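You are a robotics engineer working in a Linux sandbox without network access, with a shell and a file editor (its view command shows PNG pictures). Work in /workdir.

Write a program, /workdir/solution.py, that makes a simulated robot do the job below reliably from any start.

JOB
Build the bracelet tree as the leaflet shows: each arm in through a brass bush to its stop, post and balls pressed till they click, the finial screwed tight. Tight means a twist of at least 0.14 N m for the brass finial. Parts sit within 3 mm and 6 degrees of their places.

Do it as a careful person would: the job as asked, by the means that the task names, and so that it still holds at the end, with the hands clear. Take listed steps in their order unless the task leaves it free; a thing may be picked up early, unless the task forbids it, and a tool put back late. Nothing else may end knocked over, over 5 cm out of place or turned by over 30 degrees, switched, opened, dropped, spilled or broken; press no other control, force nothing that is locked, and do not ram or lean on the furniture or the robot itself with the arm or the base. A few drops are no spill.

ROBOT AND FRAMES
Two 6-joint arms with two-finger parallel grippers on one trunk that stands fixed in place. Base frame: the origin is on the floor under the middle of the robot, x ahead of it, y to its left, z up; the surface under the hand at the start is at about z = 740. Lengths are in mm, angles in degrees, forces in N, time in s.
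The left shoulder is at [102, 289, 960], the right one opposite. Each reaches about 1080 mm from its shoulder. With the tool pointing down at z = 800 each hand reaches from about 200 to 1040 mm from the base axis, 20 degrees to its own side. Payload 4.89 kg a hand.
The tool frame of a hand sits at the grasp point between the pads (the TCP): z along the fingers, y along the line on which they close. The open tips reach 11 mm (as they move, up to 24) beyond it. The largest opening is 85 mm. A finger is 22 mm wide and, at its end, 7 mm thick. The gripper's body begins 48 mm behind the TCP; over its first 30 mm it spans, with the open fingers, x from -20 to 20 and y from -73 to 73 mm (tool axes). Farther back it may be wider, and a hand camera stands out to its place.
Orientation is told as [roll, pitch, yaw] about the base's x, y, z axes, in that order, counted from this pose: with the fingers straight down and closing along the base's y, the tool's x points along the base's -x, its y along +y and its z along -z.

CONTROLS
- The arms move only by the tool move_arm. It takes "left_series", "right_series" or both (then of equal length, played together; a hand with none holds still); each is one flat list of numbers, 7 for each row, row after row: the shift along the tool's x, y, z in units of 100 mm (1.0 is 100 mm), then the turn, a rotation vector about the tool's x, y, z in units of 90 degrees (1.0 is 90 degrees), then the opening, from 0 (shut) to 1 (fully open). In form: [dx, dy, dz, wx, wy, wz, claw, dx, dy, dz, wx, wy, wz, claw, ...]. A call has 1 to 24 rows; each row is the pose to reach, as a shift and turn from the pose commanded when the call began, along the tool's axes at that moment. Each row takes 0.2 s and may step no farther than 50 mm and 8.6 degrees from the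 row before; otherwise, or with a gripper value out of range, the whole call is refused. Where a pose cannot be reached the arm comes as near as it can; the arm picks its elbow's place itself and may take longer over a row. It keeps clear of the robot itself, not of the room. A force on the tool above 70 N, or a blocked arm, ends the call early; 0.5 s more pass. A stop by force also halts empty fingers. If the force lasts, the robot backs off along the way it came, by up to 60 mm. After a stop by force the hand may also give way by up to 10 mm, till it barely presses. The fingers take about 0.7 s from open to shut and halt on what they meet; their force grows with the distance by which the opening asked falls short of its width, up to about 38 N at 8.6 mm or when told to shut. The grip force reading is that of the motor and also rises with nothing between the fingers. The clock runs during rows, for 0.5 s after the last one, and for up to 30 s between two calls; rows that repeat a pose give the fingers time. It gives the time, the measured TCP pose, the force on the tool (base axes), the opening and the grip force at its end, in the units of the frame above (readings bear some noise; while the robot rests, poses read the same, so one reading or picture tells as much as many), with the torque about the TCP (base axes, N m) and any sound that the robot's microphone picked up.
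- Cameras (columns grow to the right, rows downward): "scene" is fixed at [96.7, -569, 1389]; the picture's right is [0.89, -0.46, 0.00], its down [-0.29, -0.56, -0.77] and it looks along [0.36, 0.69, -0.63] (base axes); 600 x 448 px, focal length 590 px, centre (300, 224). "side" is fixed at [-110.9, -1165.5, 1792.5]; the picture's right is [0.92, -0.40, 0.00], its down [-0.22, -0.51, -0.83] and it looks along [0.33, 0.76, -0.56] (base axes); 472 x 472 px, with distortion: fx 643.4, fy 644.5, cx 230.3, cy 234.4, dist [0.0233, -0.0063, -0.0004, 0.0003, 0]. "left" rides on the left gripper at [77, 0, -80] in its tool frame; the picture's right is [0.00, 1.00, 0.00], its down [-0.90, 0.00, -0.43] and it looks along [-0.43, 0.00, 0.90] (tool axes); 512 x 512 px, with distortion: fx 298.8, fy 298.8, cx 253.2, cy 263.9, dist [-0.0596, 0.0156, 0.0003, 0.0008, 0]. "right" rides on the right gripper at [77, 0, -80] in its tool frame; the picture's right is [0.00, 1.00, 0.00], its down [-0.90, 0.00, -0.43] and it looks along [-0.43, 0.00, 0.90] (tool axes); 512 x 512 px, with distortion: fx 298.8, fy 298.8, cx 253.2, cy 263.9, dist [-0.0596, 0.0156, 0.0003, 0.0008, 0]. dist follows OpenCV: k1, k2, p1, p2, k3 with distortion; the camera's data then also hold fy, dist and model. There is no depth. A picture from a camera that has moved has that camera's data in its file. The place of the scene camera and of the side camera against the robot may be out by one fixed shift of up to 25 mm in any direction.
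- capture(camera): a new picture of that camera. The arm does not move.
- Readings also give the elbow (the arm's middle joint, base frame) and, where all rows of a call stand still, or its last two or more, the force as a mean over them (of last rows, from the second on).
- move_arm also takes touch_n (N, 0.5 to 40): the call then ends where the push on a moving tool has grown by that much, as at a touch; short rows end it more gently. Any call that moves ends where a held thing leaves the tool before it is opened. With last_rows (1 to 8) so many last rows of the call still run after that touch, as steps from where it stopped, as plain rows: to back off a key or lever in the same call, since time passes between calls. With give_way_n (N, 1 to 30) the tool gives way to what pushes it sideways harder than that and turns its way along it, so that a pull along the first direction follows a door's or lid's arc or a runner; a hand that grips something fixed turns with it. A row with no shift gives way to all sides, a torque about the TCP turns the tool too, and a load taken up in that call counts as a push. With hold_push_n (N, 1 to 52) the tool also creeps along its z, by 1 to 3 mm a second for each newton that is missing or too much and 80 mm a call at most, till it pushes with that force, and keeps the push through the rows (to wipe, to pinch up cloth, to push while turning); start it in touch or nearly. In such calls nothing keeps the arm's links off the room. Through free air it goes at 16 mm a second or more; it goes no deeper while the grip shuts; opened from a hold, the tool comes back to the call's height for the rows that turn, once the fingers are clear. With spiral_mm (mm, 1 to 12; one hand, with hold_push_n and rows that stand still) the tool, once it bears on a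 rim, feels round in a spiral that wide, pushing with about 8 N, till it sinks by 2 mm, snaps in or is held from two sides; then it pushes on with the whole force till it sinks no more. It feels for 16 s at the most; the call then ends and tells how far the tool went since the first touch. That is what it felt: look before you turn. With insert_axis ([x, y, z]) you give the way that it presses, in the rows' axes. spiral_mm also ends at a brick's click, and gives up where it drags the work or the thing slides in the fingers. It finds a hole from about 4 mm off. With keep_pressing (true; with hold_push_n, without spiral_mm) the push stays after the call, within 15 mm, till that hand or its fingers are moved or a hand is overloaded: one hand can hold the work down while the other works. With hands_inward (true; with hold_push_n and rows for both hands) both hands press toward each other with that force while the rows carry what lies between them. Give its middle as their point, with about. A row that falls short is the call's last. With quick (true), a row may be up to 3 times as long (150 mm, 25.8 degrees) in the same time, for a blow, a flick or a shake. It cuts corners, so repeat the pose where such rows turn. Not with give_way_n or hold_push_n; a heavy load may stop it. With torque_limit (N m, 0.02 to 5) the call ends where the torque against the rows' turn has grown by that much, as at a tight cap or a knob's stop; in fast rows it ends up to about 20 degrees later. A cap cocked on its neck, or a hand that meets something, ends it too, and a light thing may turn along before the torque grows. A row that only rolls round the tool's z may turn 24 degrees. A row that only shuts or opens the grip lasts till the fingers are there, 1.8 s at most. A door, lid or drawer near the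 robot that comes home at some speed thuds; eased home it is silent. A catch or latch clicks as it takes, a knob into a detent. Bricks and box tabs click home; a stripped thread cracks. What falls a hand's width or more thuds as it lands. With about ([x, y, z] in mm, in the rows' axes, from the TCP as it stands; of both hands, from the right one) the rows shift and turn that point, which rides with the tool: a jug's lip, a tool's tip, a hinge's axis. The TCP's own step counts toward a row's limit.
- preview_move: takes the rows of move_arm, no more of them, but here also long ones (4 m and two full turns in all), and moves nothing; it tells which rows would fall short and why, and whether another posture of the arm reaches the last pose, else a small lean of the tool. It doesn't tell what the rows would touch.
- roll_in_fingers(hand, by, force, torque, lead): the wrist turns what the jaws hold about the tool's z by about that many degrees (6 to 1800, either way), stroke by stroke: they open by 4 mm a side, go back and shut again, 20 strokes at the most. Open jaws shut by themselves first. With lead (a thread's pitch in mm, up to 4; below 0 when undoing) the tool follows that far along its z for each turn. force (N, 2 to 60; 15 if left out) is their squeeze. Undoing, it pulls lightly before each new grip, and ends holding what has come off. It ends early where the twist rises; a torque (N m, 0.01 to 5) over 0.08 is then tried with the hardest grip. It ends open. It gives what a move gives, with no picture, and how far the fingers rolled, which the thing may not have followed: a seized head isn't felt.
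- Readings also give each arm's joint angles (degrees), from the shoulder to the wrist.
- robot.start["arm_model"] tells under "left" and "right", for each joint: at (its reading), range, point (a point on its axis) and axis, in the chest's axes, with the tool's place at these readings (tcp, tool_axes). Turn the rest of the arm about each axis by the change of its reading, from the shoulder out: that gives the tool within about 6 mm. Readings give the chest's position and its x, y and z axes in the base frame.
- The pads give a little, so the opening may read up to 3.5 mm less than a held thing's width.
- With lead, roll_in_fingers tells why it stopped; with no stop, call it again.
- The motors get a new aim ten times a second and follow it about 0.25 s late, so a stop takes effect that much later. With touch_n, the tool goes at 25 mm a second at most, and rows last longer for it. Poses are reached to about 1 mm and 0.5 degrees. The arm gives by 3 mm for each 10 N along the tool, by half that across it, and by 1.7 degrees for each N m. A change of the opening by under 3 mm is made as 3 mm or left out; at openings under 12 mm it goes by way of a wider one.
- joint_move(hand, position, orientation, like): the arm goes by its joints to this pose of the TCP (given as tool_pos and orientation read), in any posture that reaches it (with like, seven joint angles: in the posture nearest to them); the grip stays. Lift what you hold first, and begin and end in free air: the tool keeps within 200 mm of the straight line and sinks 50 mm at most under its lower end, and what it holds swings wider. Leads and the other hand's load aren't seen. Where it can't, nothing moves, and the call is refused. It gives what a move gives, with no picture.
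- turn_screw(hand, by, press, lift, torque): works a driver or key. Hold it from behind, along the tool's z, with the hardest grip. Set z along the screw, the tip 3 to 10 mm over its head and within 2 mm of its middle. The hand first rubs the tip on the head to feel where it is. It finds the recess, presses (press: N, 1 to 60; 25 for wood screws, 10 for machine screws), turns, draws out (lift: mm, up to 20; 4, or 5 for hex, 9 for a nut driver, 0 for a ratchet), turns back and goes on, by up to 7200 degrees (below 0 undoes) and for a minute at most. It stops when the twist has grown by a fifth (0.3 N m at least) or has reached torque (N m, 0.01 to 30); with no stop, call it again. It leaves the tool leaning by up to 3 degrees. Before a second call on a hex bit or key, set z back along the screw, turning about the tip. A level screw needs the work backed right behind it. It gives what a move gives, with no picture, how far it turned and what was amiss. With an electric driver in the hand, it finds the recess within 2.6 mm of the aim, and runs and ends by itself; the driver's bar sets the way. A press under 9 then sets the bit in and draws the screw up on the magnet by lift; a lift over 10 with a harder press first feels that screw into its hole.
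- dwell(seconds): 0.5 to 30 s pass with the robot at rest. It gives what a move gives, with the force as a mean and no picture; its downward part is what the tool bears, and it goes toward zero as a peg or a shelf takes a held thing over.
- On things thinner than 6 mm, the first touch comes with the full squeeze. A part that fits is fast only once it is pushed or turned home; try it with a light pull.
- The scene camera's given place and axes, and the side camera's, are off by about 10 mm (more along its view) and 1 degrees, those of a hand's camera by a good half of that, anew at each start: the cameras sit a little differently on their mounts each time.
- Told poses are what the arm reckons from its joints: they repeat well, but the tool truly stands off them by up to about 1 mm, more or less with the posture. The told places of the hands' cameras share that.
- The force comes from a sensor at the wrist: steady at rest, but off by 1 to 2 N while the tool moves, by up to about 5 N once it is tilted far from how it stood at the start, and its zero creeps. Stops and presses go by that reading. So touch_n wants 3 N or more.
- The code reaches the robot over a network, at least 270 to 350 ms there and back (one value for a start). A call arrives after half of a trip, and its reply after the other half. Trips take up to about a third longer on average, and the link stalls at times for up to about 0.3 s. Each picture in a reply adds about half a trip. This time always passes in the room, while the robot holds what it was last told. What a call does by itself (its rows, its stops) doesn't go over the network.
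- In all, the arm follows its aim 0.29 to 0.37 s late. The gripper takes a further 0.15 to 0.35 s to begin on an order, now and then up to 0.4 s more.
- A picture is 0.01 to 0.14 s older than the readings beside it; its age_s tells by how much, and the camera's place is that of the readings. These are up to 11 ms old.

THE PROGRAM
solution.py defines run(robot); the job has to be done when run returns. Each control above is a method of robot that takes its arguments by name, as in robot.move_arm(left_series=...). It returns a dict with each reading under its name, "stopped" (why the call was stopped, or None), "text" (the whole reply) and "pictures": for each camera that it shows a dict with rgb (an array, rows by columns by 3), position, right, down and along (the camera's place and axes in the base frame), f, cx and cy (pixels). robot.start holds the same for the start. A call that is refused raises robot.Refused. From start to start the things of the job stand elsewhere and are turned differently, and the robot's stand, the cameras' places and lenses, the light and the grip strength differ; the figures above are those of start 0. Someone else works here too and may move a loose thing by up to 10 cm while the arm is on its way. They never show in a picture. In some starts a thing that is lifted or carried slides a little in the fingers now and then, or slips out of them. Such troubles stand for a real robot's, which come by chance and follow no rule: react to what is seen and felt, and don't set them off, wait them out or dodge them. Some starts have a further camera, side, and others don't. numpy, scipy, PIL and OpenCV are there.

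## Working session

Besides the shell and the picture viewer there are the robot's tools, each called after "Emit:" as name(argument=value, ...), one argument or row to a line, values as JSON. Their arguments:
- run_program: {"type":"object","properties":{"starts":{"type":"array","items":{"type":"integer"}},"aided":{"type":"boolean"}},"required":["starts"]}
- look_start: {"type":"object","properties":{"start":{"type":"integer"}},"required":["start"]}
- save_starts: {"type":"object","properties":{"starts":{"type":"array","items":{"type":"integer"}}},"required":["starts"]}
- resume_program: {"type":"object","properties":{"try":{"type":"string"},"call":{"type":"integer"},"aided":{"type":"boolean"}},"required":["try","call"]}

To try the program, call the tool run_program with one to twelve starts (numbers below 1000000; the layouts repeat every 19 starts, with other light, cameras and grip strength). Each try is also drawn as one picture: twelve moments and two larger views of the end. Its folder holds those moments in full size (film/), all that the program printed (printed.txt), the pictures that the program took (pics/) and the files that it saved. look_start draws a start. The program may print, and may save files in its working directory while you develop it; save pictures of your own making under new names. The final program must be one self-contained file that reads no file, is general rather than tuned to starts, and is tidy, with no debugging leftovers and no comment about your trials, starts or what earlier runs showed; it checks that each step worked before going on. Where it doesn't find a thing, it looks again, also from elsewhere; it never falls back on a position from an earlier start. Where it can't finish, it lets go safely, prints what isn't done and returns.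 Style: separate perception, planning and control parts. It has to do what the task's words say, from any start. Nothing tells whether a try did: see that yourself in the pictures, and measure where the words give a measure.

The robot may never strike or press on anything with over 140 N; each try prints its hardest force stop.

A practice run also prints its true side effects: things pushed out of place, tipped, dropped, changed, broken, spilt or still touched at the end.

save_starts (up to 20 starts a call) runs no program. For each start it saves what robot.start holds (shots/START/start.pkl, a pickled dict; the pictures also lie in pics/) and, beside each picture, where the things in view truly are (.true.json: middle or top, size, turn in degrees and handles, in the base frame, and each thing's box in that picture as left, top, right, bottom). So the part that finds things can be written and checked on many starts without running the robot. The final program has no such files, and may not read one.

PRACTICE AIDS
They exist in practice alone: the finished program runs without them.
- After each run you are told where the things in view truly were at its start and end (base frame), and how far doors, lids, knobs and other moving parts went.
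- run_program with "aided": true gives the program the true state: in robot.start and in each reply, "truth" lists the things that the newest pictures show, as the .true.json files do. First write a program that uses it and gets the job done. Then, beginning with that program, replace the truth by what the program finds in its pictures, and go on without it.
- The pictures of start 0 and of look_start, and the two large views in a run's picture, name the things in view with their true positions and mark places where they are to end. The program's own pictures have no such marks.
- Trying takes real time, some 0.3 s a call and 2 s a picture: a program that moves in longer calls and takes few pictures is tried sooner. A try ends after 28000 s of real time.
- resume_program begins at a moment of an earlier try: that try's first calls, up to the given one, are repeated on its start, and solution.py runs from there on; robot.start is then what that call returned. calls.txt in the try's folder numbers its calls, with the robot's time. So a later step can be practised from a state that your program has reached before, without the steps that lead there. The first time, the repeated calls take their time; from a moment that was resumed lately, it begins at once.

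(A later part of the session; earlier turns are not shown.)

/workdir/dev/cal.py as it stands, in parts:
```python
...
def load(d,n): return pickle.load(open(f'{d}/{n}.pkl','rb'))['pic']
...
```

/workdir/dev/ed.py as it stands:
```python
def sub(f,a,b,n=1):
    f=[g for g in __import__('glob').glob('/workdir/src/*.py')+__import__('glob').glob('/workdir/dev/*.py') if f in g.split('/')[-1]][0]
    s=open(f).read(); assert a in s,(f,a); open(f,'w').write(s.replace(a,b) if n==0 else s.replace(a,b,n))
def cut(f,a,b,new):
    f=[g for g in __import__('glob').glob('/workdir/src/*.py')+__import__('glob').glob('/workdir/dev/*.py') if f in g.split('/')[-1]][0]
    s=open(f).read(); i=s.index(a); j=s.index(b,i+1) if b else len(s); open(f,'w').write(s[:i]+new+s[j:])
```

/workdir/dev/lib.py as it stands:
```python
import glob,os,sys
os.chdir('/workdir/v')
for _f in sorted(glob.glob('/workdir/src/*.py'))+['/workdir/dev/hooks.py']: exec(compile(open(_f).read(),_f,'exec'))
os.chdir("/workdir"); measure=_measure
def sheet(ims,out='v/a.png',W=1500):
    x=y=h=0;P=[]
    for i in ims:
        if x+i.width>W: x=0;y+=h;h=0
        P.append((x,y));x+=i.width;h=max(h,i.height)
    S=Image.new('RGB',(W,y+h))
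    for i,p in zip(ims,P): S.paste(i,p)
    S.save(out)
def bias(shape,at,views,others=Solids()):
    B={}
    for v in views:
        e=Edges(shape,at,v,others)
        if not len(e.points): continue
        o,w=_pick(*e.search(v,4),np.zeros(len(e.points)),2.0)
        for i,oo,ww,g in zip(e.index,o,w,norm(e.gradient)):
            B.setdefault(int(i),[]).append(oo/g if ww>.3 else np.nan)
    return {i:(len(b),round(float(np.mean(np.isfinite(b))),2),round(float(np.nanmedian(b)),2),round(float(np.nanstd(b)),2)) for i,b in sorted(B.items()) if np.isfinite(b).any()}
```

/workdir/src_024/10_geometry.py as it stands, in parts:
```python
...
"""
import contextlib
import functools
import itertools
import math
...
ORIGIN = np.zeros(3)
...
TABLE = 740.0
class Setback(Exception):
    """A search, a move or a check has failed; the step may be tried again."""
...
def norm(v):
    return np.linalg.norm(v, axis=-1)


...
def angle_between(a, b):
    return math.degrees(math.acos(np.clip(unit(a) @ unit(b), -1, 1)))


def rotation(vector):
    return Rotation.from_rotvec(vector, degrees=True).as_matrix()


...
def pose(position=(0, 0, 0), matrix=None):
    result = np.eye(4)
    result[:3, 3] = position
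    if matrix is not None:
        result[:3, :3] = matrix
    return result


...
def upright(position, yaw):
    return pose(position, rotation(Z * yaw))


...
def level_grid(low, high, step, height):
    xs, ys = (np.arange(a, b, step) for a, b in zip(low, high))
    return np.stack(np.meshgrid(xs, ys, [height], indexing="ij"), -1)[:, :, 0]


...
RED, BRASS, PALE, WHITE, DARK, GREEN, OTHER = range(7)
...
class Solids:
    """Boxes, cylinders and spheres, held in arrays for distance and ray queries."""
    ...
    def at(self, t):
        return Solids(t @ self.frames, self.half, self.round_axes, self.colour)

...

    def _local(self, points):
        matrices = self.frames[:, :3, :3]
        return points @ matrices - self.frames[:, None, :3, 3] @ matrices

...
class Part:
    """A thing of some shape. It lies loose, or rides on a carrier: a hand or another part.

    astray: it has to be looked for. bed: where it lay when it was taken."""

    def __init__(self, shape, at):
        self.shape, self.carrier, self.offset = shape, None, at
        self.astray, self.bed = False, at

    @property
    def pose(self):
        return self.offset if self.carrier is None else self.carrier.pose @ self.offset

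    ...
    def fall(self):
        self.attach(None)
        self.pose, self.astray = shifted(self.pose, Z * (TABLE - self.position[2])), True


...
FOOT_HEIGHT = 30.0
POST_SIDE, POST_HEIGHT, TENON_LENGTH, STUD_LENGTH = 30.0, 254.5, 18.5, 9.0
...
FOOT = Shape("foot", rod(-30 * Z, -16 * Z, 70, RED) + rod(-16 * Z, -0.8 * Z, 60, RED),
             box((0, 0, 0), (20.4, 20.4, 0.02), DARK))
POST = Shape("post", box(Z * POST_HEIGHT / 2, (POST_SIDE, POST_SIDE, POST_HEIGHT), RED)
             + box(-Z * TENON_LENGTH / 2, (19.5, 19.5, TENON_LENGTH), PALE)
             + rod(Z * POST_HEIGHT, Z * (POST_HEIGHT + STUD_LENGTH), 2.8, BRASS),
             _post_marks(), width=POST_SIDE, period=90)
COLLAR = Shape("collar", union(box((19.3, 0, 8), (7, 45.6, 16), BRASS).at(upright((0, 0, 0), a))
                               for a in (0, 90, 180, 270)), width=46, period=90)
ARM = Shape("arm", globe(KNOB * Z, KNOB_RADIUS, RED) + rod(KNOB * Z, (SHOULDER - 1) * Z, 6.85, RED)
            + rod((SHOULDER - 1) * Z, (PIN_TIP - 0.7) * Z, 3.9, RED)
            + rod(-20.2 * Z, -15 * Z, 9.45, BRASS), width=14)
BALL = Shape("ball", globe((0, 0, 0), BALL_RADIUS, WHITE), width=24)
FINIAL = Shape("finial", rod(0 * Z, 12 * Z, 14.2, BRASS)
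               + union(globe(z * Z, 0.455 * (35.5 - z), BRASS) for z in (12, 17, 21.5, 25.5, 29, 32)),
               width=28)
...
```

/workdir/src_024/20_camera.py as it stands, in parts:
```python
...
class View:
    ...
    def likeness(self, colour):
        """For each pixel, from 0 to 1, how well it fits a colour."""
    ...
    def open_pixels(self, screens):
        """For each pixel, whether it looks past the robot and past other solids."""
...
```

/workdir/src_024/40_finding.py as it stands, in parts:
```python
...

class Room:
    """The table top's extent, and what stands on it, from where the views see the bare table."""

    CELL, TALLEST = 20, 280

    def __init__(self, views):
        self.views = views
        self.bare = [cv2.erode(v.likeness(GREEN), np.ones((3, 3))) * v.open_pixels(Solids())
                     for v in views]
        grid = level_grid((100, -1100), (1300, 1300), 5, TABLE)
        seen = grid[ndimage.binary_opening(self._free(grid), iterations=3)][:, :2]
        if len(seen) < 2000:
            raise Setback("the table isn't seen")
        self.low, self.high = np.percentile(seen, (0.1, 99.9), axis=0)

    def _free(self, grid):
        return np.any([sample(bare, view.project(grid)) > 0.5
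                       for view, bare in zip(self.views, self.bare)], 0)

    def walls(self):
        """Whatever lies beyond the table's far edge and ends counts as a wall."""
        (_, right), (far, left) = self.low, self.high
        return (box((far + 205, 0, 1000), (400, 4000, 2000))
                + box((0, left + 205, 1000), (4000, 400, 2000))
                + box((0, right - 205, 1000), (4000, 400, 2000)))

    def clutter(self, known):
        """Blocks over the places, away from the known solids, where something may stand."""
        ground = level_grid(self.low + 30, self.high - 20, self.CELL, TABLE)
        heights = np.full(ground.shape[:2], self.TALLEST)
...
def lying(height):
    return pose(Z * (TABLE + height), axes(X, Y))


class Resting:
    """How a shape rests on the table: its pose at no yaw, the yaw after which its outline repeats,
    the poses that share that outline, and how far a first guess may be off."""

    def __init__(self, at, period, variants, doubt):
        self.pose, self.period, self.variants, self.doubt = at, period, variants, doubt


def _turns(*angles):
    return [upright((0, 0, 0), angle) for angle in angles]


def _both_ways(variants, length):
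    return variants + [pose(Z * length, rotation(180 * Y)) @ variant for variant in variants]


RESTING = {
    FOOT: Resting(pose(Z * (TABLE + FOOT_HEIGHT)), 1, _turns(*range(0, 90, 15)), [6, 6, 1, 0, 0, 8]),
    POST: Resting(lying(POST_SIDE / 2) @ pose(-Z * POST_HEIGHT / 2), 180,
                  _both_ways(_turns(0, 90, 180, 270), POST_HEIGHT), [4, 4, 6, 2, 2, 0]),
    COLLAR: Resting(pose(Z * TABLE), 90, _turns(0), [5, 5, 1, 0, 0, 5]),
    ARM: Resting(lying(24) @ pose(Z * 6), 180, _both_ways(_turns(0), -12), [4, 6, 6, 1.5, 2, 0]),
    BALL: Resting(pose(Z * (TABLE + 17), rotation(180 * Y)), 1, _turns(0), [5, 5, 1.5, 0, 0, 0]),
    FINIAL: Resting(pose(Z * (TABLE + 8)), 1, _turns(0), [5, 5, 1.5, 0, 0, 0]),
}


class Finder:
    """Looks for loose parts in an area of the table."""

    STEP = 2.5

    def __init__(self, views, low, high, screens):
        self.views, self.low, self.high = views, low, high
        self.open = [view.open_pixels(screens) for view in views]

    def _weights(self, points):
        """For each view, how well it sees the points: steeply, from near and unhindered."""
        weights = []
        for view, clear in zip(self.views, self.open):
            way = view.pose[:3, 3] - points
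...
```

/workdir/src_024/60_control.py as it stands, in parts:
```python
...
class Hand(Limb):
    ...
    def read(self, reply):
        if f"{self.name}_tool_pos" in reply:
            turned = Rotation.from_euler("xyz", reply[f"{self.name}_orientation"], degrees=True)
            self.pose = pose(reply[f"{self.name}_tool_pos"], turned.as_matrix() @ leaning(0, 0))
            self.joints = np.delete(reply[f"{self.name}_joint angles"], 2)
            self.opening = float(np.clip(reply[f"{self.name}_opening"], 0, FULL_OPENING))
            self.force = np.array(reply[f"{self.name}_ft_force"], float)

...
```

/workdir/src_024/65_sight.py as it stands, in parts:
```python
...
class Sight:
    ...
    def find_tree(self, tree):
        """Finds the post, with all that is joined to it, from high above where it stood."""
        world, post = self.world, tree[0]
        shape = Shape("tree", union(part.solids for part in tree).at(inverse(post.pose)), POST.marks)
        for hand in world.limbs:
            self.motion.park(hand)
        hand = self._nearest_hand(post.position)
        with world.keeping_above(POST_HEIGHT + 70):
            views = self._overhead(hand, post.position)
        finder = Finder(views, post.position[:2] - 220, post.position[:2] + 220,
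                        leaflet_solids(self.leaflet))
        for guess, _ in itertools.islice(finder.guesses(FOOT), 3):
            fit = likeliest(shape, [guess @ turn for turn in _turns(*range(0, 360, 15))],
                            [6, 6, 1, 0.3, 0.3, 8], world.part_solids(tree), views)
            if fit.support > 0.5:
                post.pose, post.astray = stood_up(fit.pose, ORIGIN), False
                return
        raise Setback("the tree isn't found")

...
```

```bash
cd /workdir; cat src/70_job.py
```

```text
# ----------------------------------------------------------------------------------------------
# Handling: taking, lining up and leaving parts
# ----------------------------------------------------------------------------------------------


class Handling:
    """What the hands do with any part."""

    def __init__(self, robot):
        self.link = Link(robot)
        self.hands = self.link.hands
        self.world = World(self.hands)
        self.motion = Motion(self.world)
        self.sight = Sight(self.world, self.motion)

    def taker(self, shape):
        """The hand that holds such a part, else the one that can take most of the loose ones."""
        for hand in self.hands:
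            if hand.load and hand.load.shape is shape:
                return hand
        parts = self.sight.loose(shape)
        return max(self.hands, key=lambda hand: (
            sum(bool(grasp_options(self.world, [hand], part)) for part in parts),
            -sum(norm(part.position - hand.kinematics.base) for part in parts)))

    def take(self, shape, hands, seats=(), rise=0.0, target=None):
        """Has a part of that shape in one of the hands, which it returns."""
        for hand in hands:
            if hand.load and hand.load.shape is shape:
                return hand
        for _ in range(5):
            part, hand, planned = choose_grasp(self.world, hands, self.sight.loose(shape), seats,
                                               rise, target)
            if self.pick(hand, part, planned):
                return hand
        raise Setback(f"the {shape.name} isn't where it is looked for")

    def pick(self, hand, part, planned):
        """Looks at a part from above its planned grasp and lifts it. False if it has moved."""
        self.motion.approach(hand, shifted(planned, Z * HOVER), OPENING[part.shape])
        part.astray = not self.sight.glance(hand, part)
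        grasp = min(grasps(part), key=lambda tool: separation(tool, planned)[1])
        if part.astray or separation(grasp, planned)[0] > 12:
            return False
        hand.way_out = [shifted(grasp, Z * HOVER)]
        part.astray = True
        hand.glide(shifted(grasp, Z * 45))
        if not hand.glide(grasp, 5, touch_n=7) and hand.position[2] > grasp[2, 3] + 3:
            hand.bar(grasp)
            raise Setback(f"the fingers met something above the {part.shape.name}")
        hand.settle(grasp)
        hand.hold(part)
        part.astray = False
        hand.shift(Z * 16, 5)
        hand.glide(hand.way_out.pop(), 15)
        return True

    def put_down(self, hand, bed):
        """Lays the held part down at a pose."""
        part = hand.load
        tool = bed @ inverse(part.offset)
        self.motion.approach(hand, shifted(tool, Z * HOVER))
        hand.way_out = [shifted(tool, Z * HOVER)]
        hand.glide(shifted(tool, Z * 25))
        hand.glide(shifted(tool, Z), 3, touch_n=4)
        hand.ease_off()
        hand.let_go()
        part.astray = True
        hand.withdraw()

    def best_seat(self, hand, target, seats, rise, liking=lambda seat: 0):
        planner = self.world.close_planner(hand, OPENING[hand.load.shape], [hand.load, target])
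        eases = [seat_ease(planner, hand.load.offset, target.pose @ seat, rise) for seat in seats]
        if max(eases) < 2:
            raise Setback(f"the {hand.load.shape.name}'s place is out of reach")
        return max(zip(eases, seats), key=lambda pair: min(pair[0], 25) + liking(pair[1]))[1]

    def line_up(self, hand, target, seat, away, target_pivot, pivot):
        """Holds the part in line with a seat, given in the target's frame, and that far from it.
        Returns the tool pose that seats it."""
        goal = shifted(target.pose @ seat, away) @ inverse(hand.load.offset)
        for _ in range(3):
            self.motion.approach(hand, goal)
            self.sight.relate(hand, target, target_pivot, pivot)
            goal = shifted(seating(hand.load, target.pose @ seat), away)
            distance, angle = separation(hand.pose, goal)
            if distance < 7 and angle < 3.5:
                hand.way_out = [goal]
                return shifted(goal, -away)
        raise Setback(f"the {hand.load.shape.name} doesn't come in line")

    def leave(self, hand, carrier, seat):
        """Lets go of a seated part and draws the hand back."""
        part = hand.load
        hand.ease_off()
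        hand.way_out = [backed(hand.aim, 70)]
        hand.let_go(carrier)
        part.pose = nearest_seat(seat, part)
        hand.withdraw()

    def come_free(self):
        """Frees both hands from whatever a failed try left them at."""
        for hand in sorted(self.hands, key=lambda hand: not hand.load):
            if hand.way_out and not hand.load and hand.claw == 0 and hand.opening > 3:
                hand.ease_off()
                hand.set_opening(min(hand.opening + 16, FULL_OPENING))
            hand.withdraw()

    def put_back(self):
        for hand in self.hands:
            if hand.load:
                self.put_down(hand, hand.load.bed)

    def give_up(self):
        """Lays down what is held and takes the hands clear, as far as that can be done."""
        for action in (self.come_free, self.put_back, self.come_free):
            with contextlib.suppress(Setback):
                action()
        for hand in self.hands:
            with contextlib.suppress(Setback):
                if hand.load:
                    hand.way_out = [hand.aim]
                    hand.shift(Z * (TABLE - hand.position[2]), 5, touch_n=4)
                    hand.let_go()
                self.motion.park(hand)


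# ----------------------------------------------------------------------------------------------
# The job
# ----------------------------------------------------------------------------------------------

TRIES = 7
TIGHT = 0.2
QUARTERS = [upright(ORIGIN, angle) for angle in (0, 90, 180, 270)]


class Assembly(Handling):
    """The steps of the leaflet. Each can be begun again after a setback."""

    def __init__(self, robot):
        super().__init__(robot)
        self.foot = self.post = self.finial = None
        self.arms, self.balls, self.clicked = {}, {}, set()

    def steps(self):
        """Pairs of what a step achieves and the call that does it, in the leaflet's order."""
        arms = [(f"arm {index + 1} in its bush", functools.partial(self.fit_arm, index))
                for index in range(5)]
        balls = [(f"ball on arm {index + 1}", functools.partial(self.fit_ball, index))
                 for index in (3, 4, 0, 1, 2)]
        return [("room surveyed", self.sight.survey_room), ("parts found", self.find_parts),
                ("post pressed into the foot", self.fit_post),
                ("collar on the post", self.fit_collar), *arms, *balls,
                ("arms checked at their stops", self.check_arms),
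                ("finial screwed tight", self.fit_finial), ("last look", self.finish)]

    def attempt(self, step):
        for failures in range(TRIES):
            try:
                self.come_free()
                if self.post and self.post.astray and self.foot.carrier:
                    self.sight.find_tree(self.tree)
                if failures in (3, 5):
                    self.put_back()
                return step()
            except Setback as setback:
                print(f"setback: {setback}")
        raise Setback("too many setbacks")

    @property
    def tree(self):
        """The post, then all that is joined to it."""
        def stands_on_post(part):
            return isinstance(part, Part) and (part is self.post or stands_on_post(part.carrier))

        return [self.post] + [part for part in self.world.parts if stands_on_post(part.carrier)]

    def seat(self, index):
        return self.post.pose @ hole_seat(HOLES[index])

    def knob_hand(self, index):
        """The hand on whose side an arm's knob is."""
        return min(self.hands, key=lambda hand: hand.kinematics.side * self.seat(index)[1, 2])

    def find_parts(self):
        self.sight.survey_parts()
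        self.foot, self.post, self.finial = (self.world.loose(s)[0] for s in (FOOT, POST, FINIAL))

    def fit_post(self):
        if self.foot.carrier is None:
            self.set_post()
        if self.post not in self.clicked:
            self.press_post()

    def set_post(self):
        foot, post, rise = self.sight.loose(FOOT)[0], self.post, TENON_LENGTH + 24
        hand = self.take(POST, self.hands, [foot.pose @ seat for seat in QUARTERS], rise)
        side = self.taker(ARM).kinematics.side
        seat = self.best_seat(hand, foot, QUARTERS, rise,
                              lambda seat: 6 * side * (foot.pose @ seat)[1, 0])
        home = self.line_up(hand, foot, seat, Z * rise, ORIGIN, -Z * TENON_LENGTH / 2)
        hand.settle(shifted(home, Z * (TENON_LENGTH + 4)))
        clicks = self.link.clicks
        hand.feed(-Z, 12, 2, 5)
        if hand.position[2] - home[2, 3] > TENON_LENGTH - 4:
            raise Setback("the tenon met the rim of the socket")
        hand.feed(-Z, 20, 2, 6)
        if self.link.clicks == clicks:
            hand.feed(-Z, 26, 2, 45)
        if self.link.clicks > clicks:
            self.clicked.add(post)
        elif hand.position[2] - home[2, 3] > 5:
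            raise Setback("the tenon sticks in the socket")
        hand.ease_off()
        hand.way_out = [backed(hand.aim, 70)]
        hand.let_go()
        post.pose = nearest_seat(foot.pose, post)
        foot.attach(post)
        hand.withdraw()

    def reach_top(self, hand, side, lean, opening):
        """Takes the hand over the post's top. Returns the tool pose that grips it."""
        above = shifted(at_top(self.post.pose, side, lean), Z * HOVER)
        self.motion.approach(hand, above, 52)
        self.sight.locate(self.post, Z * POST_HEIGHT, [hand.look()])
        hand.set_opening(opening)
        grasp = at_top(self.post.pose, side, lean)
        hand.way_out = [shifted(grasp, Z * HOVER)]
        hand.glide(shifted(grasp, Z * 45))
        return grasp

    def press_post(self):
        """Presses on the post's top with the finger tips, one on each side of the stud."""
        hand, side, lean = choose_top_grasp(self.world, self.tree, 0)
        hand.settle(shifted(self.reach_top(hand, side, lean, 14), Z * (tip_reach(14) + 4)))
        clicks = self.link.clicks
        hand.feed(-Z, 50, 2, 70)
        if self.link.clicks == clicks:
            raise Setback("the post didn't click")
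        self.clicked.add(self.post)
        hand.withdraw()

    def fit_collar(self):
        post, top = self.post, POST_HEIGHT
        if any(part.shape is COLLAR for part in self.tree):
            return
        rise = top + STUD_LENGTH + 16
        hand = self.take(COLLAR, self.hands, [post.pose @ seat for seat in QUARTERS], rise, post)
        home = self.line_up(hand, post, self.best_seat(hand, post, QUARTERS, rise), Z * rise,
                            Z * top, ORIGIN)
        hand.settle(shifted(home, Z * (top + 4)))
        if hand.feed(-Z, 14, 2, 4) > 4:
            raise Setback("the collar met the top of the post")
        if hand.slide(shifted(home, Z * 4), 5):
            hand.feed(-Z, 8, 1.5, 2.5)
        if hand.position[2] - home[2, 3] > 4:
            raise Setback("the collar sticks on the post")
        self.leave(hand, post, post.pose)

    def face(self, index, knob_hand, with_ball=False):
        """Turns the tree on the table, where that is needed, for work at one of its faces."""
        holes = [hole for hole in HOLES if hole[0] is HOLES[index][0]]
        turn = choose_bearing(self.world, self.tree, holes, knob_hand, with_ball)
        parts = math.ceil(abs(turn) / 130) if abs(turn) > 4 else 0
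        for _ in range(parts):
            self.turn_tree(turn / parts)

    def turn_tree(self, turn):
        post = self.post
        hand, side, lean = choose_top_grasp(self.world, self.tree, turn)
        grasp = self.reach_top(hand, side, lean, 52)
        if not hand.glide(grasp, 5, touch_n=6):
            raise Setback("the fingers met something at the top of the post")
        hand.settle(grasp)
        hand.clamp(POST_SIDE)
        start, hold = post.pose, inverse(hand.pose) @ post.pose
        held = inverse(start) @ hand.aim
        angles = np.linspace(0, turn, 2 + int(abs(turn) / 2.5))
        try:
            hand.follow([start @ upright(ORIGIN, angle) @ held for angle in [*angles, turn]])
        finally:
            post.pose = stood_up(hand.pose @ hold, Z * POST_HEIGHT)
            hand.way_out = [shifted(hand.pose, Z * HOVER)]
        hand.ease_off()
        hand.set_opening(52)
        hand.withdraw()

    def fit_arm(self, index):
        if index not in self.arms:
            self.insert_arm(index)
        self.push_home(index)

    def insert_arm(self, index):
        post, (normal, height), hand = self.post, HOLES[index], self.taker(ARM)
        if not hand.load:
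            self.face(index, hand)
        arm, way = self.take(ARM, [hand]).load, self.seat(index)[:3, 2]
        roll = leaning(azimuth_of(way), 0) @ arm.offset[:3, 0]
        seat = inverse(post.pose) @ pose(place(post.pose, Z * height), axes(way, roll))
        outside = PIN_TIP + POST_SIDE / 2
        home = self.line_up(hand, post, seat, -way * (outside + 18),
                            Z * height + normal * POST_SIDE / 2, Z * SHOULDER)
        way = self.seat(index)[:3, 2]
        hand.way_out = [shifted(home, -way * (outside + 25))]
        hand.settle(shifted(home, -way * (outside + 3)))
        if hand.feed(way, 20, 2.5, 3) > 3:
            raise Setback("the arm met the rim of its bush")
        if not hand.slide(shifted(home, -way * (outside - ARM_DEPTH)), 3):
            raise Setback("the arm sticks in its bush")
        self.arms[index] = arm
        hand.way_out = [shifted(hand.aim, 38 * Z - 8 * way), shifted(hand.aim, 45 * Z - 50 * way)]
        hand.let_go(post)

    def push_home(self, index):
        """Pushes an arm by its knob till its ring meets the bush."""
        hand, arm, seat = self.knob_hand(index), self.arms[index], self.seat(index)
        way = seat[:3, 2]
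        out = max((seat[:3, 3] - arm.position) @ way, 0)
        home = pushing(place(seat, KNOB * Z) - 3 * Z, way)
        self.motion.approach(hand, shifted(home, -way * (out + 22)), 0)
        hand.way_out = [shifted(home, -way * 35)]
        if hand.glide(shifted(home, -way * 4), 3, touch_n=4):
            hand.feed(way, 9, 1.1, 1.8)
        short = (home[:3, 3] - hand.position) @ way
        if short > 4:
            arm.pose = shifted(seat, -way * short)
            raise Setback("an arm doesn't go to its stop")
        arm.pose = seat
        hand.withdraw()

    def fit_ball(self, index):
        if index not in self.balls:
            self.set_ball(index)
        if self.balls[index] not in self.clicked:
            self.squeeze_ball(index)

    def set_ball(self, index):
        """One hand holds the arm by its knob, and the other presses a ball on its pin."""
        arm, presser = self.arms[index], self.taker(BALL)
        holder = self.world.other(presser)
        if not presser.load:
            self.face(index, holder, with_ball=True)
        ball = self.take(BALL, [presser]).load
        if separation(arm.pose, self.seat(index))[0] > 3:
            self.push_home(index)
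        self.hold_knob(holder, index)
        self.sight.find_pin(presser, arm)
        home = seating(ball, ball_seat(arm.pose))
        way = -arm.pose[:3, 2]
        presser.way_out = [shifted(home, -way * 45)]
        presser.settle(shifted(home, -way * 13))
        presser.feed(way, 9, 1.5, 2.5)
        if (home[:3, 3] - presser.position) @ way > 6:
            raise Setback("the ball met the pin off its hole")
        if press_together(holder, presser, way, 30):
            self.clicked.add(ball)
        elif (home[:3, 3] - presser.position) @ way > 4:
            raise Setback("the ball sticks on the pin")
        self.balls[index] = ball
        presser.let_go(arm)
        ball.pose = ball_seat(arm.pose)
        presser.withdraw()
        holder.feed(-way, 12, 1, 2.5)
        holder.ease_off()
        arm.pose = self.seat(index)
        holder.set_opening(44)
        holder.withdraw()

    def hold_knob(self, hand, index):
        """Grips an arm by its drooping knob and holds it level, just short of its stop."""
        self.motion.approach(hand, backed(clamping(drooping(self.seat(index))), 60), 44, alone=False)
        self.sight.locate(self.post, Z * HOLES[index][1], [hand.look()])
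        seat = self.seat(index)
        grasp, level = clamping(drooping(seat)), seat @ pose(-Z)
        hand.way_out = [backed(grasp, 60)]
        if not hand.glide(grasp, 5, touch_n=6):
            raise Setback("the fingers met something at the knob")
        unloaded = hand.rest()
        hand.clamp(2 * KNOB_RADIUS)
        hand.settle(clamping(level))
        hand.give_way(unloaded)
        self.arms[index].pose = level

    def squeeze_ball(self, index):
        """Presses a ball that sits on its pin home with the tips of the shut fingers, which can
        push harder than a grip holds."""
        ball, holder = self.balls[index], self.knob_hand(index)
        presser, way = self.world.other(holder), self.seat(index)[:3, 2]
        self.motion.approach(presser, shifted(pressing(self.seat(index)), way * 50), 44, alone=False)
        if not self.sight.sees(presser, ball, [3, 3, 6, 0, 0, 0]):
            del self.balls[index]
            ball.fall()
            raise Setback("the ball fell off its pin")
        seat = self.seat(index) @ pose(-2 * Z)
        knob_end = poking(place(seat, (KNOB - KNOB_RADIUS) * Z), way)
        ball_end = poking(place(seat, (PIN_TIP + BALL_RADIUS) * Z), -way)
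        for hand, end, out in ((holder, knob_end, -way), (presser, ball_end, way)):
            self.motion.approach(hand, shifted(end, out * 30), 0, alone=False)
            hand.way_out = [shifted(end, out * 40)]
            hand.settle(shifted(end, out * 12))
        holder.feed(way, 12, 2, 3)
        presser.feed(-way, 16, 1.5, 2.5)
        if not press_together(holder, presser, -way, 55):
            raise Setback("the ball didn't click")
        self.clicked.add(ball)
        presser.withdraw()
        holder.feed(way, 8, 1, 2.5)
        holder.withdraw()

    def check_arms(self):
        """Measures the arms against the post, and pushes home those that are short of their stop."""
        for indices in ((0, 1, 2), (3, 4)):
            hand = self.knob_hand(indices[0])
            gaps = self.sight.arm_gaps(hand, self.post, [self.arms[index] for index in indices],
                                       [self.balls[index] for index in indices])
            short = {index: gap for index, gap in zip(indices, gaps) if gap > 1.6}
            for index, gap in short.items():
                self.arms[index].pose = self.seat(index) @ pose(-Z * gap)
            for index in short:
                self.face(index, hand)
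                self.push_home(index)
            if short:
                raise Setback("arms had slid back from their stops")

    def fit_finial(self):
        post, finial = self.post, self.finial
        hand = self.loosen_finial() if finial.carrier is post else self.set_finial()
        tight = hand.screw(TIGHT, THREAD_LEAD)
        finial.pose = post.pose @ pose(Z * POST_HEIGHT)
        hand.way_out = [shifted(hand.pose, Z * 60)]
        gap = self.sight.finial_gap(hand, post, finial)
        if gap is None:
            finial.fall()
            raise Setback("the finial fell off the stud")
        if gap > 2 or not tight:
            raise Setback("the finial isn't screwed down")

    def set_finial(self):
        """Sets the finial on the stud. Returns the hand, which still grips it."""
        post, finial, top, rise = self.post, self.finial, Z * POST_HEIGHT, STUD_LENGTH + 16
        seats = [upright(top, angle) for angle in range(0, 360, 20)]
        hand = self.take(FINIAL, self.hands, [post.pose @ seat for seat in seats], rise, post)

        def roll(seat):
            joints = hand.kinematics.inverse(post.pose @ seat @ inverse(finial.offset))
            return 180 if joints is None else abs(joints[5])

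        seat = self.best_seat(hand, post, seats, rise, lambda seat: -roll(seat) / 10)
        home = self.line_up(hand, post, seat, Z * rise, top, ORIGIN)
        hand.settle(shifted(home, Z * (STUD_LENGTH + 2)))
        if hand.feed(-Z, 8, 1, 3) < 3:
            raise Setback("the finial didn't meet the stud")
        hand.load = None
        finial.attach(post)
        return hand

    def loosen_finial(self):
        """Undoes a finial that isn't down by a turn. Returns the hand, which still grips it."""
        hand, side, lean = choose_top_grasp(self.world, self.tree, 0, leans=(0,))
        grasp = self.reach_top(hand, side, lean, OPENING[FINIAL])
        grasp[2, 3] = self.finial.position[2] + FINIAL_GRIP
        hand.settle(grasp)
        hand.roll(by=-360, lead=-THREAD_LEAD)
        hand.clamp(FINIAL.width)
        hand.feed(-Z, 6, 1, 3)
        return hand

    def finish(self):
        self.check_arms()
        for hand in self.hands:
            self.motion.park(hand)


def run(robot):
    assembly = Assembly(robot)
    steps = assembly.steps()
    try:
        while steps:
            assembly.attempt(steps[0][1])
            steps.pop(0)
    except Setback:
        assembly.give_up()
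        print("not done:", "; ".join(name for name, _ in steps))
    else:
        print("the bracelet tree is built")
```

```bash
cd /workdir; cat build.sh; cat dev/hooks.py; ls dev; cat dev/ed.py; cat dev/export.py
```

```text
#!/bin/bash
# ./build.sh        final file;   ./build.sh dev   with the dev hooks appended
cd /workdir; cat src/*.py > solution.py
if [ "$1" = dev ]; then printf '\n\n' >> solution.py; cat dev/${2:-hooks}.py >> solution.py; fi
python3 -m py_compile solution.py && wc -l solution.py
import pickle, time, sys, os, traceback
from PIL import Image, ImageDraw
np.set_printoptions(precision=2,suppress=True,linewidth=200)
G=globals(); ST=dict(n=0,t=0,truth=[],fit=0)
LOG=open('log.txt','w')
_p=print
def log(*a): _p(f"[{ST['n']} {ST['t']:.0f}s]",*a,file=LOG,flush=True)
class Pk(pickle.Pickler):
    def persistent_id(s,o):
        if isinstance(o,Shape): return ('g',o.name.upper())
        if isinstance(o,type) and G.get(o.__name__) is o and o.__module__==Solids.__module__: return ('g',o.__name__)
        if o is ST.get('robot'): return ('robot',)
class Upk(pickle.Unpickler):
    def persistent_load(s,p): return ST.get('robot') if p[0]=='robot' else G[p[1]]
def save(o,f):
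    with open(f,'wb') as h: Pk(h).dump(o)
def restore(f): return Upk(open(f,'rb')).load()
_call=Link.call
def call(self,control,**a):
    r=_call(self,control,**a); ST['n']+=1; ST['t']=r.get('time',ST['t'])
    if control=='capture':
        T=r.get('truth') or []
        ST['truth']=T['things'] if isinstance(T,dict) else T
    elif control=='preview_move':
        if 'short' in r['text']: log('PREVIEW',r['text'])
    else:
        who=[h for h in self.hands if h.name+'_series' in a or a.get('hand')==h.name]
        log('   ',control if control!='move_arm' else 'mv',{k:(len(v)//7 if 'series' in k else v) for k,v in a.items()},*[f"{h.position} F{h.force} o{h.opening:.1f} q{h.joints.round()}" for h in who],(r.get('stopped') or '').replace('; the commanded pose is now the measured one',''),r.get('heard') or '',r['text'][-300:] if control=='roll_in_fingers' and 0 else '')
    return r
Link.call=call
BBOX={'foot':(0,0,-15),'post':(0,0,123),'collar':(0,0,8),'arm':(0,0,-5.8),'ball':(0,0,-1),'finial':(0,0,17)}
def terr(shape,at):
    if shape.name not in BBOX: return ''
    c=place(at,BBOX[shape.name]); T=[t for t in ST['truth'] if t['name'].split()[-1]==shape.name or t['name'].split()[0]==shape.name]
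    if not T: return ''
    t=min(T,key=lambda t:norm(c-t['centre'])); return f"err {c-t['centre']} yaw {t.get('yaw')} tilt {t.get('tilt')}"
def overlay(view,s,p,others,size=420):
    e=Edges(s,p,view,others); px=e.pixels
    lo,hi=(np.maximum(px.min(0)-25,0).astype(int),np.minimum(px.max(0)+25,view.camera.size).astype(int)) if len(px) else (np.array([0,0]),view.camera.size)
    k=min(6,size/max(hi-lo))
    im=Image.fromarray(view.rgb[lo[1]:hi[1],lo[0]:hi[0]]).resize(tuple(((hi-lo)*k).astype(int)),Image.BICUBIC); d=ImageDraw.Draw(im)
    if len(px):
        o,w=_pick(*e.search(view,2),np.zeros(len(px)),1.2)
        for q,ww in zip((px+.5-lo)*k,w): d.ellipse([q[0]-1,q[1]-1,q[0]+1,q[1]+1],fill=(0,255,255) if ww>.3 else (255,0,255))
    return im.rotate(180)
_measure=measure
def measure(subjects,views,slack=0.01):
    F=_measure(subjects,views,slack); ST['fit']+=1
    name=f"fit_{ST['n']:04d}_{ST['fit']:03d}_{'_'.join(s.shape.name for s in subjects)}"
    for s,f in zip(subjects,F):
        d=inverse(s.pose@s.hinge)@f.pose@s.hinge
        log('FIT',name[4:12],s.shape.name,f"s{f.support:.2f} n{f.count} moved {(f.pose@s.hinge)[:3,3]-(s.pose@s.hinge)[:3,3]} turn {rotation_vector(d[:3,:3])}",terr(s.shape,f.pose))
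    save((subjects,views,F,slack),name+'.pkl')
    return F
_attempt=Assembly.attempt
def run(robot):
    ST['robot']=robot; t0=time.time(); done=0
    if os.path.exists('/workdir/resume.txt'):
        assembly,done,n=restore(open('/workdir/resume.txt').read().strip()); ST['n']=n
        for h in assembly.hands: h.read(robot.start)
    else: assembly=Assembly(robot)
    stop=int(open('/workdir/stop.txt').read()) if os.path.exists('/workdir/stop.txt') else 99
    def pr(*a): log(*a); _p(f"[{ST['n']}]",*a)
    G['print']=pr
    steps=assembly.steps()
    try:
        for k in range(done,min(len(steps),stop)):
            log('STEP',k,steps[k][0]); save((assembly,k,ST['n']),f"ck_{k:02d}_{ST['n']}.pkl")
            assembly.attempt(steps[k][1])
        save((assembly,k+1,ST['n']),f"ck_{k+1:02d}_{ST['n']}.pkl")
    except Setback as e:
        pr('FAILED at',k,steps[k][0]); save((assembly,k,ST['n']),f"fail_{k:02d}_{ST['n']}.pkl"); assembly.give_up()
    except Exception:
        pr(traceback.format_exc()); save((assembly,k,ST['n']),f"fail_{k:02d}_{ST['n']}.pkl")
    _p('calls',ST['n'],'sim',ST['t'],'real',round(time.time()-t0),'cpu',round(time.process_time()))
base.py
base2.py
cal.py
drop.py
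e1.py
e2.py
e3.py
e4.py
e5.py
e6.py
e7.py
ed.py
export.py
hooks.py
lib.py
load.py
m1.py
m2.py
m3.py
ortho.py
p1.py
probe.py
refind.py
s1.py
s2.py
s3.py
show.py
t1.py
t2.py
t3.py
t4.py
def sub(f,a,b,n=1):
    f=[g for g in __import__('glob').glob('/workdir/src/*.py')+__import__('glob').glob('/workdir/dev/*.py') if f in g.split('/')[-1]][0]
    s=open(f).read(); assert a in s,(f,a); open(f,'w').write(s.replace(a,b) if n==0 else s.replace(a,b,n))
def cut(f,a,b,new):
    f=[g for g in __import__('glob').glob('/workdir/src/*.py')+__import__('glob').glob('/workdir/dev/*.py') if f in g.split('/')[-1]][0]
    s=open(f).read(); i=s.index(a); j=s.index(b,i+1) if b else len(s); open(f,'w').write(s[:i]+new+s[j:])
exec(open('/workdir/dev/lib.py').read())
os.makedirs('lay',exist_ok=True)
for st in range(19):
    f=sorted(glob.glob(f'runs/02[145]_start{st}/ck_02*'))[-1]; a,k,n=restore(f)
    pickle.dump(dict(room=a.world.room._arrays(),parts=[(p.shape.name,p.pose) for p in a.world.parts],leaflet=a.sight.leaflet,centre=a.sight.centre,low=a.sight.room.low,high=a.sight.room.high,hands=[h.pose for h in a.hands]),open(f'lay/{st}.pkl','wb'))
    print(st,f,len(a.world.parts),a.sight.centre.round(),a.sight.leaflet[:3,3].round(),a.sight.room.high)
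```

View /workdir/start0/pics/000_scene.png

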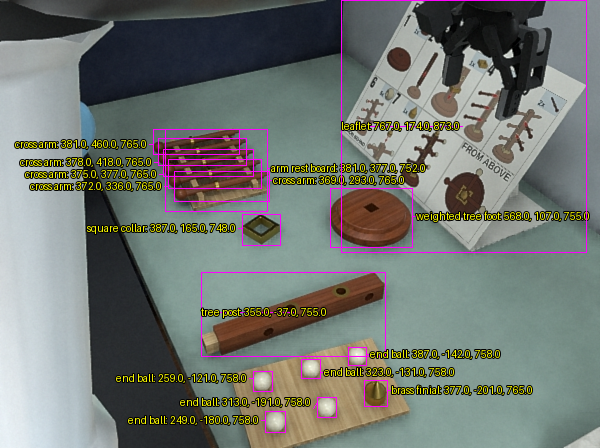

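```bash
cd /workdir; grep -n -i -B8 -A3 "slipped" runs/014_start4/log.txt | cut -c1-220 | head -40; grep -l "slipped" runs/*/log.txt; tail -3 runs/024_start10/printed.txt; grep STEP runs/024_start10/log.txt; cat dev/lib.py
```

```text
[225] setback: the collar sticks on the post
[1242] setback: arms had slid back from their stops
calls 1276 sim 2571.5 real 3621 cpu 90
[0 0s] STEP 0 room surveyed
[50 69s] STEP 1 parts found
[108 174s] STEP 2 post pressed into the foot
[160 286s] STEP 3 collar on the post
[269 525s] STEP 4 arm 1 in its bush
[334 658s] STEP 5 arm 2 in its bush
[395 782s] STEP 6 arm 3 in its bush
[458 903s] STEP 7 arm 4 in its bush
[553 1102s] STEP 8 arm 5 in its bush
[615 1224s] STEP 9 ball on arm 4
[747 1443s] STEP 10 ball on arm 5
[822 1571s] STEP 11 ball on arm 1
[906 1727s] STEP 12 ball on arm 2
[980 1855s] STEP 13 ball on arm 3
[1113 2072s] STEP 14 arms checked at their stops
[1132 2106s] STEP 15 finial screwed tight
[1184 2374s] STEP 16 last look
import glob,os,sys
os.chdir('/workdir/v')
for _f in sorted(glob.glob('/workdir/src/*.py'))+['/workdir/dev/hooks.py']: exec(compile(open(_f).read(),_f,'exec'))
os.chdir("/workdir"); measure=_measure
def sheet(ims,out='v/a.png',W=1500):
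    x=y=h=0;P=[]
    for i in ims:
        if x+i.width>W: x=0;y+=h;h=0
        P.append((x,y));x+=i.width;h=max(h,i.height)
    S=Image.new('RGB',(W,y+h))
    for i,p in zip(ims,P): S.paste(i,p)
    S.save(out)
def bias(shape,at,views,others=Solids()):
    B={}
    for v in views:
        e=Edges(shape,at,v,others)
        if not len(e.points): continue
        o,w=_pick(*e.search(v,4),np.zeros(len(e.points)),2.0)
        for i,oo,ww,g in zip(e.index,o,w,norm(e.gradient)):
            B.setdefault(int(i),[]).append(oo/g if ww>.3 else np.nan)
    return {i:(len(b),round(float(np.mean(np.isfinite(b))),2),round(float(np.nanmedian(b)),2),round(float(np.nanstd(b)),2)) for i,b in sorted(B.items()) if np.isfinite(b).any()}grep: runs/014_start4/log.txt: No such file or directory
```

```bash
cd /workdir; ls runs | tr '\n' ' '; ls runs/014_start4; cat runs/014_start4/printed.txt | cut -c1-200 | head -60; cat runs/014_start4/calls.txt | cut -c1-200 | head -40
```

```text
019_start0 019_start15 019_start7 019_start9 020_start15 021_start1 021_start10 021_start11 021_start12 021_start13 021_start14 021_start2 021_start3 021_start4 021_start5 021_start6 021_start8 024_start1 024_start10 024_start15 024_start5 025_start0 025_start1005 025_start1015 025_start16 025_start17 025_start18 025_start7 025_start9 ls: cannot access 'runs/014_start4': No such file or directory
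cat: runs/014_start4/printed.txt: No such file or directory
cat: runs/014_start4/calls.txt: No such file or directory
```

```bash
cd /workdir; rm -f stop.txt resume.txt; cat > /tmp/e.py <<'EOF'
exec(open('/workdir/dev/ed.py').read())
# ---- geometry
sub('10_','import contextlib\n','import contextlib\nimport copy\n')
sub('10_','''    def _local(self, points):''','''    @property
    def bottom(self):
        """The height of the lowest point."""
        down = np.abs(self.frames[:, 2, :3]) * self.half
        depth = (down * (1 - self.round_axes)).sum(1) + norm(down * self.round_axes)
        return (self.frames[:, 2, 3] - depth).min()

    def _local(self, points):''')
sub('10_','''    astray: it has to be looked for. bed: where it lay when it was taken."""''','''    astray: it has to be looked for."""''')
sub('10_','''        self.shape, self.carrier, self.offset = shape, None, at
        self.astray, self.bed = False, at
''','''        self.shape, self.carrier, self.offset, self.astray = shape, None, at, False
''')
# ---- finding
cut('40_','class Room:','    def _free(self','''class Room:
    """The table top's extent, and what stands on it, from where the views see the bare table."""

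    CORNER, FINE, CELL, TALLEST = np.array([100, -1100]), 5, 20, 280

    def __init__(self, views):
        self.views = views
        self.bare = [cv2.erode(v.likeness(GREEN), np.ones((3, 3))) * v.open_pixels(Solids())
                     for v in views]
        grid = level_grid(self.CORNER, (1300, 1300), self.FINE, TABLE)
        seen = ndimage.binary_opening(self._free(grid), iterations=3)
        if seen.sum() < 2000:
            raise Setback("the table isn't seen")
        self.low, self.high = np.percentile(grid[seen][:, :2], (0.1, 99.9), axis=0)
        self.spaces = ndimage.distance_transform_edt(seen) * self.FINE

    def space(self, points):
        """How far the bare table reaches around each point."""
        cells = (points[:, :2] - self.CORNER) / self.FINE
        return ndimage.map_coordinates(self.spaces, cells.T, order=1)

''')
cut('40_','class Resting:','class Finder:','''class Resting:
    """How a shape rests on the table: its pose at no yaw, the yaw after which its outline repeats,
    how far a first guess may be off, the poses that share that outline, and those that it may
    take after a fall."""

    def __init__(self, at, period, doubt, variants, toppled=()):
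        self.pose, self.period, self.doubt = at, period, doubt
        self.variants, self.toppled = variants, list(toppled)

    def tilt(self, at):
        """By how many degrees a pose is tipped from this."""
        return abs(angle_between(at[:3, 2], Z) - angle_between(self.pose[:3, 2], Z))


def turns(step, end=360):
    return [upright(ORIGIN, angle) for angle in range(0, end, step)]


def _both_ways(variants, length):
    return variants + [pose(Z * length, rotation(180 * Y)) @ variant for variant in variants]


RESTING = {
    FOOT: Resting(pose(Z * (TABLE + FOOT_HEIGHT)), 1, [6, 6, 1, 0, 0, 8], turns(15, 90)),
    POST: Resting(lying(POST_SIDE / 2) @ pose(-Z * POST_HEIGHT / 2), 180, [4, 4, 6, 2, 2, 0],
                  _both_ways(turns(90), POST_HEIGHT)),
    COLLAR: Resting(pose(Z * TABLE), 90, [5, 5, 1, 0, 0, 5], [pose()],
                    [turn @ pose((11.3, 0, 22.8), rotation(90 * Y)) for turn in turns(90)]),
    ARM: Resting(lying(24) @ pose(Z * 6), 180, [4, 6, 6, 1.5, 2, 0], _both_ways([pose()], -12),
                 [pose(-14 * Y) @ variant for variant in _both_ways([pose()], -12)]),
    BALL: Resting(pose(Z * (TABLE + 17), rotation(180 * Y)), 1, [5, 5, 1.5, 0, 0, 0], [pose()]),
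    FINIAL: Resting(pose(Z * (TABLE + 8)), 1, [5, 5, 1.5, 0, 0, 0], [pose()],
                    [turn @ pose((-10, 0, height), rotation(tilt * Y))
                     for tilt, height in ((90, 10), (120, 14)) for turn in turns(30)]),
}
FALLEN = {BALL: [5, 5, 5, 0, 0, 0], FOOT: RESTING[FOOT].doubt}
ANY_WAY = [5, 5, 5, 5, 5, 5]


''')
sub('65_','_turns(*range(0, 360, 15))','turns(15)')
sub('70_','QUARTERS = [upright(ORIGIN, angle) for angle in (0, 90, 180, 270)]','QUARTERS = turns(90)')
EOF
python3 /tmp/e.py; python3 - <<'EOF'
import pickle
d=pickle.load(open('/workdir/v/holes.pkl','rb')) if 0 else None
EOF
ls v | head -50; ls dev/*.py | xargs grep -l holes.pkl
```

```text
a.png
b.png
holes.pkl
log.txt
sc0.png
sc12.png
sc18.png
sc6.png
self.pkl
```

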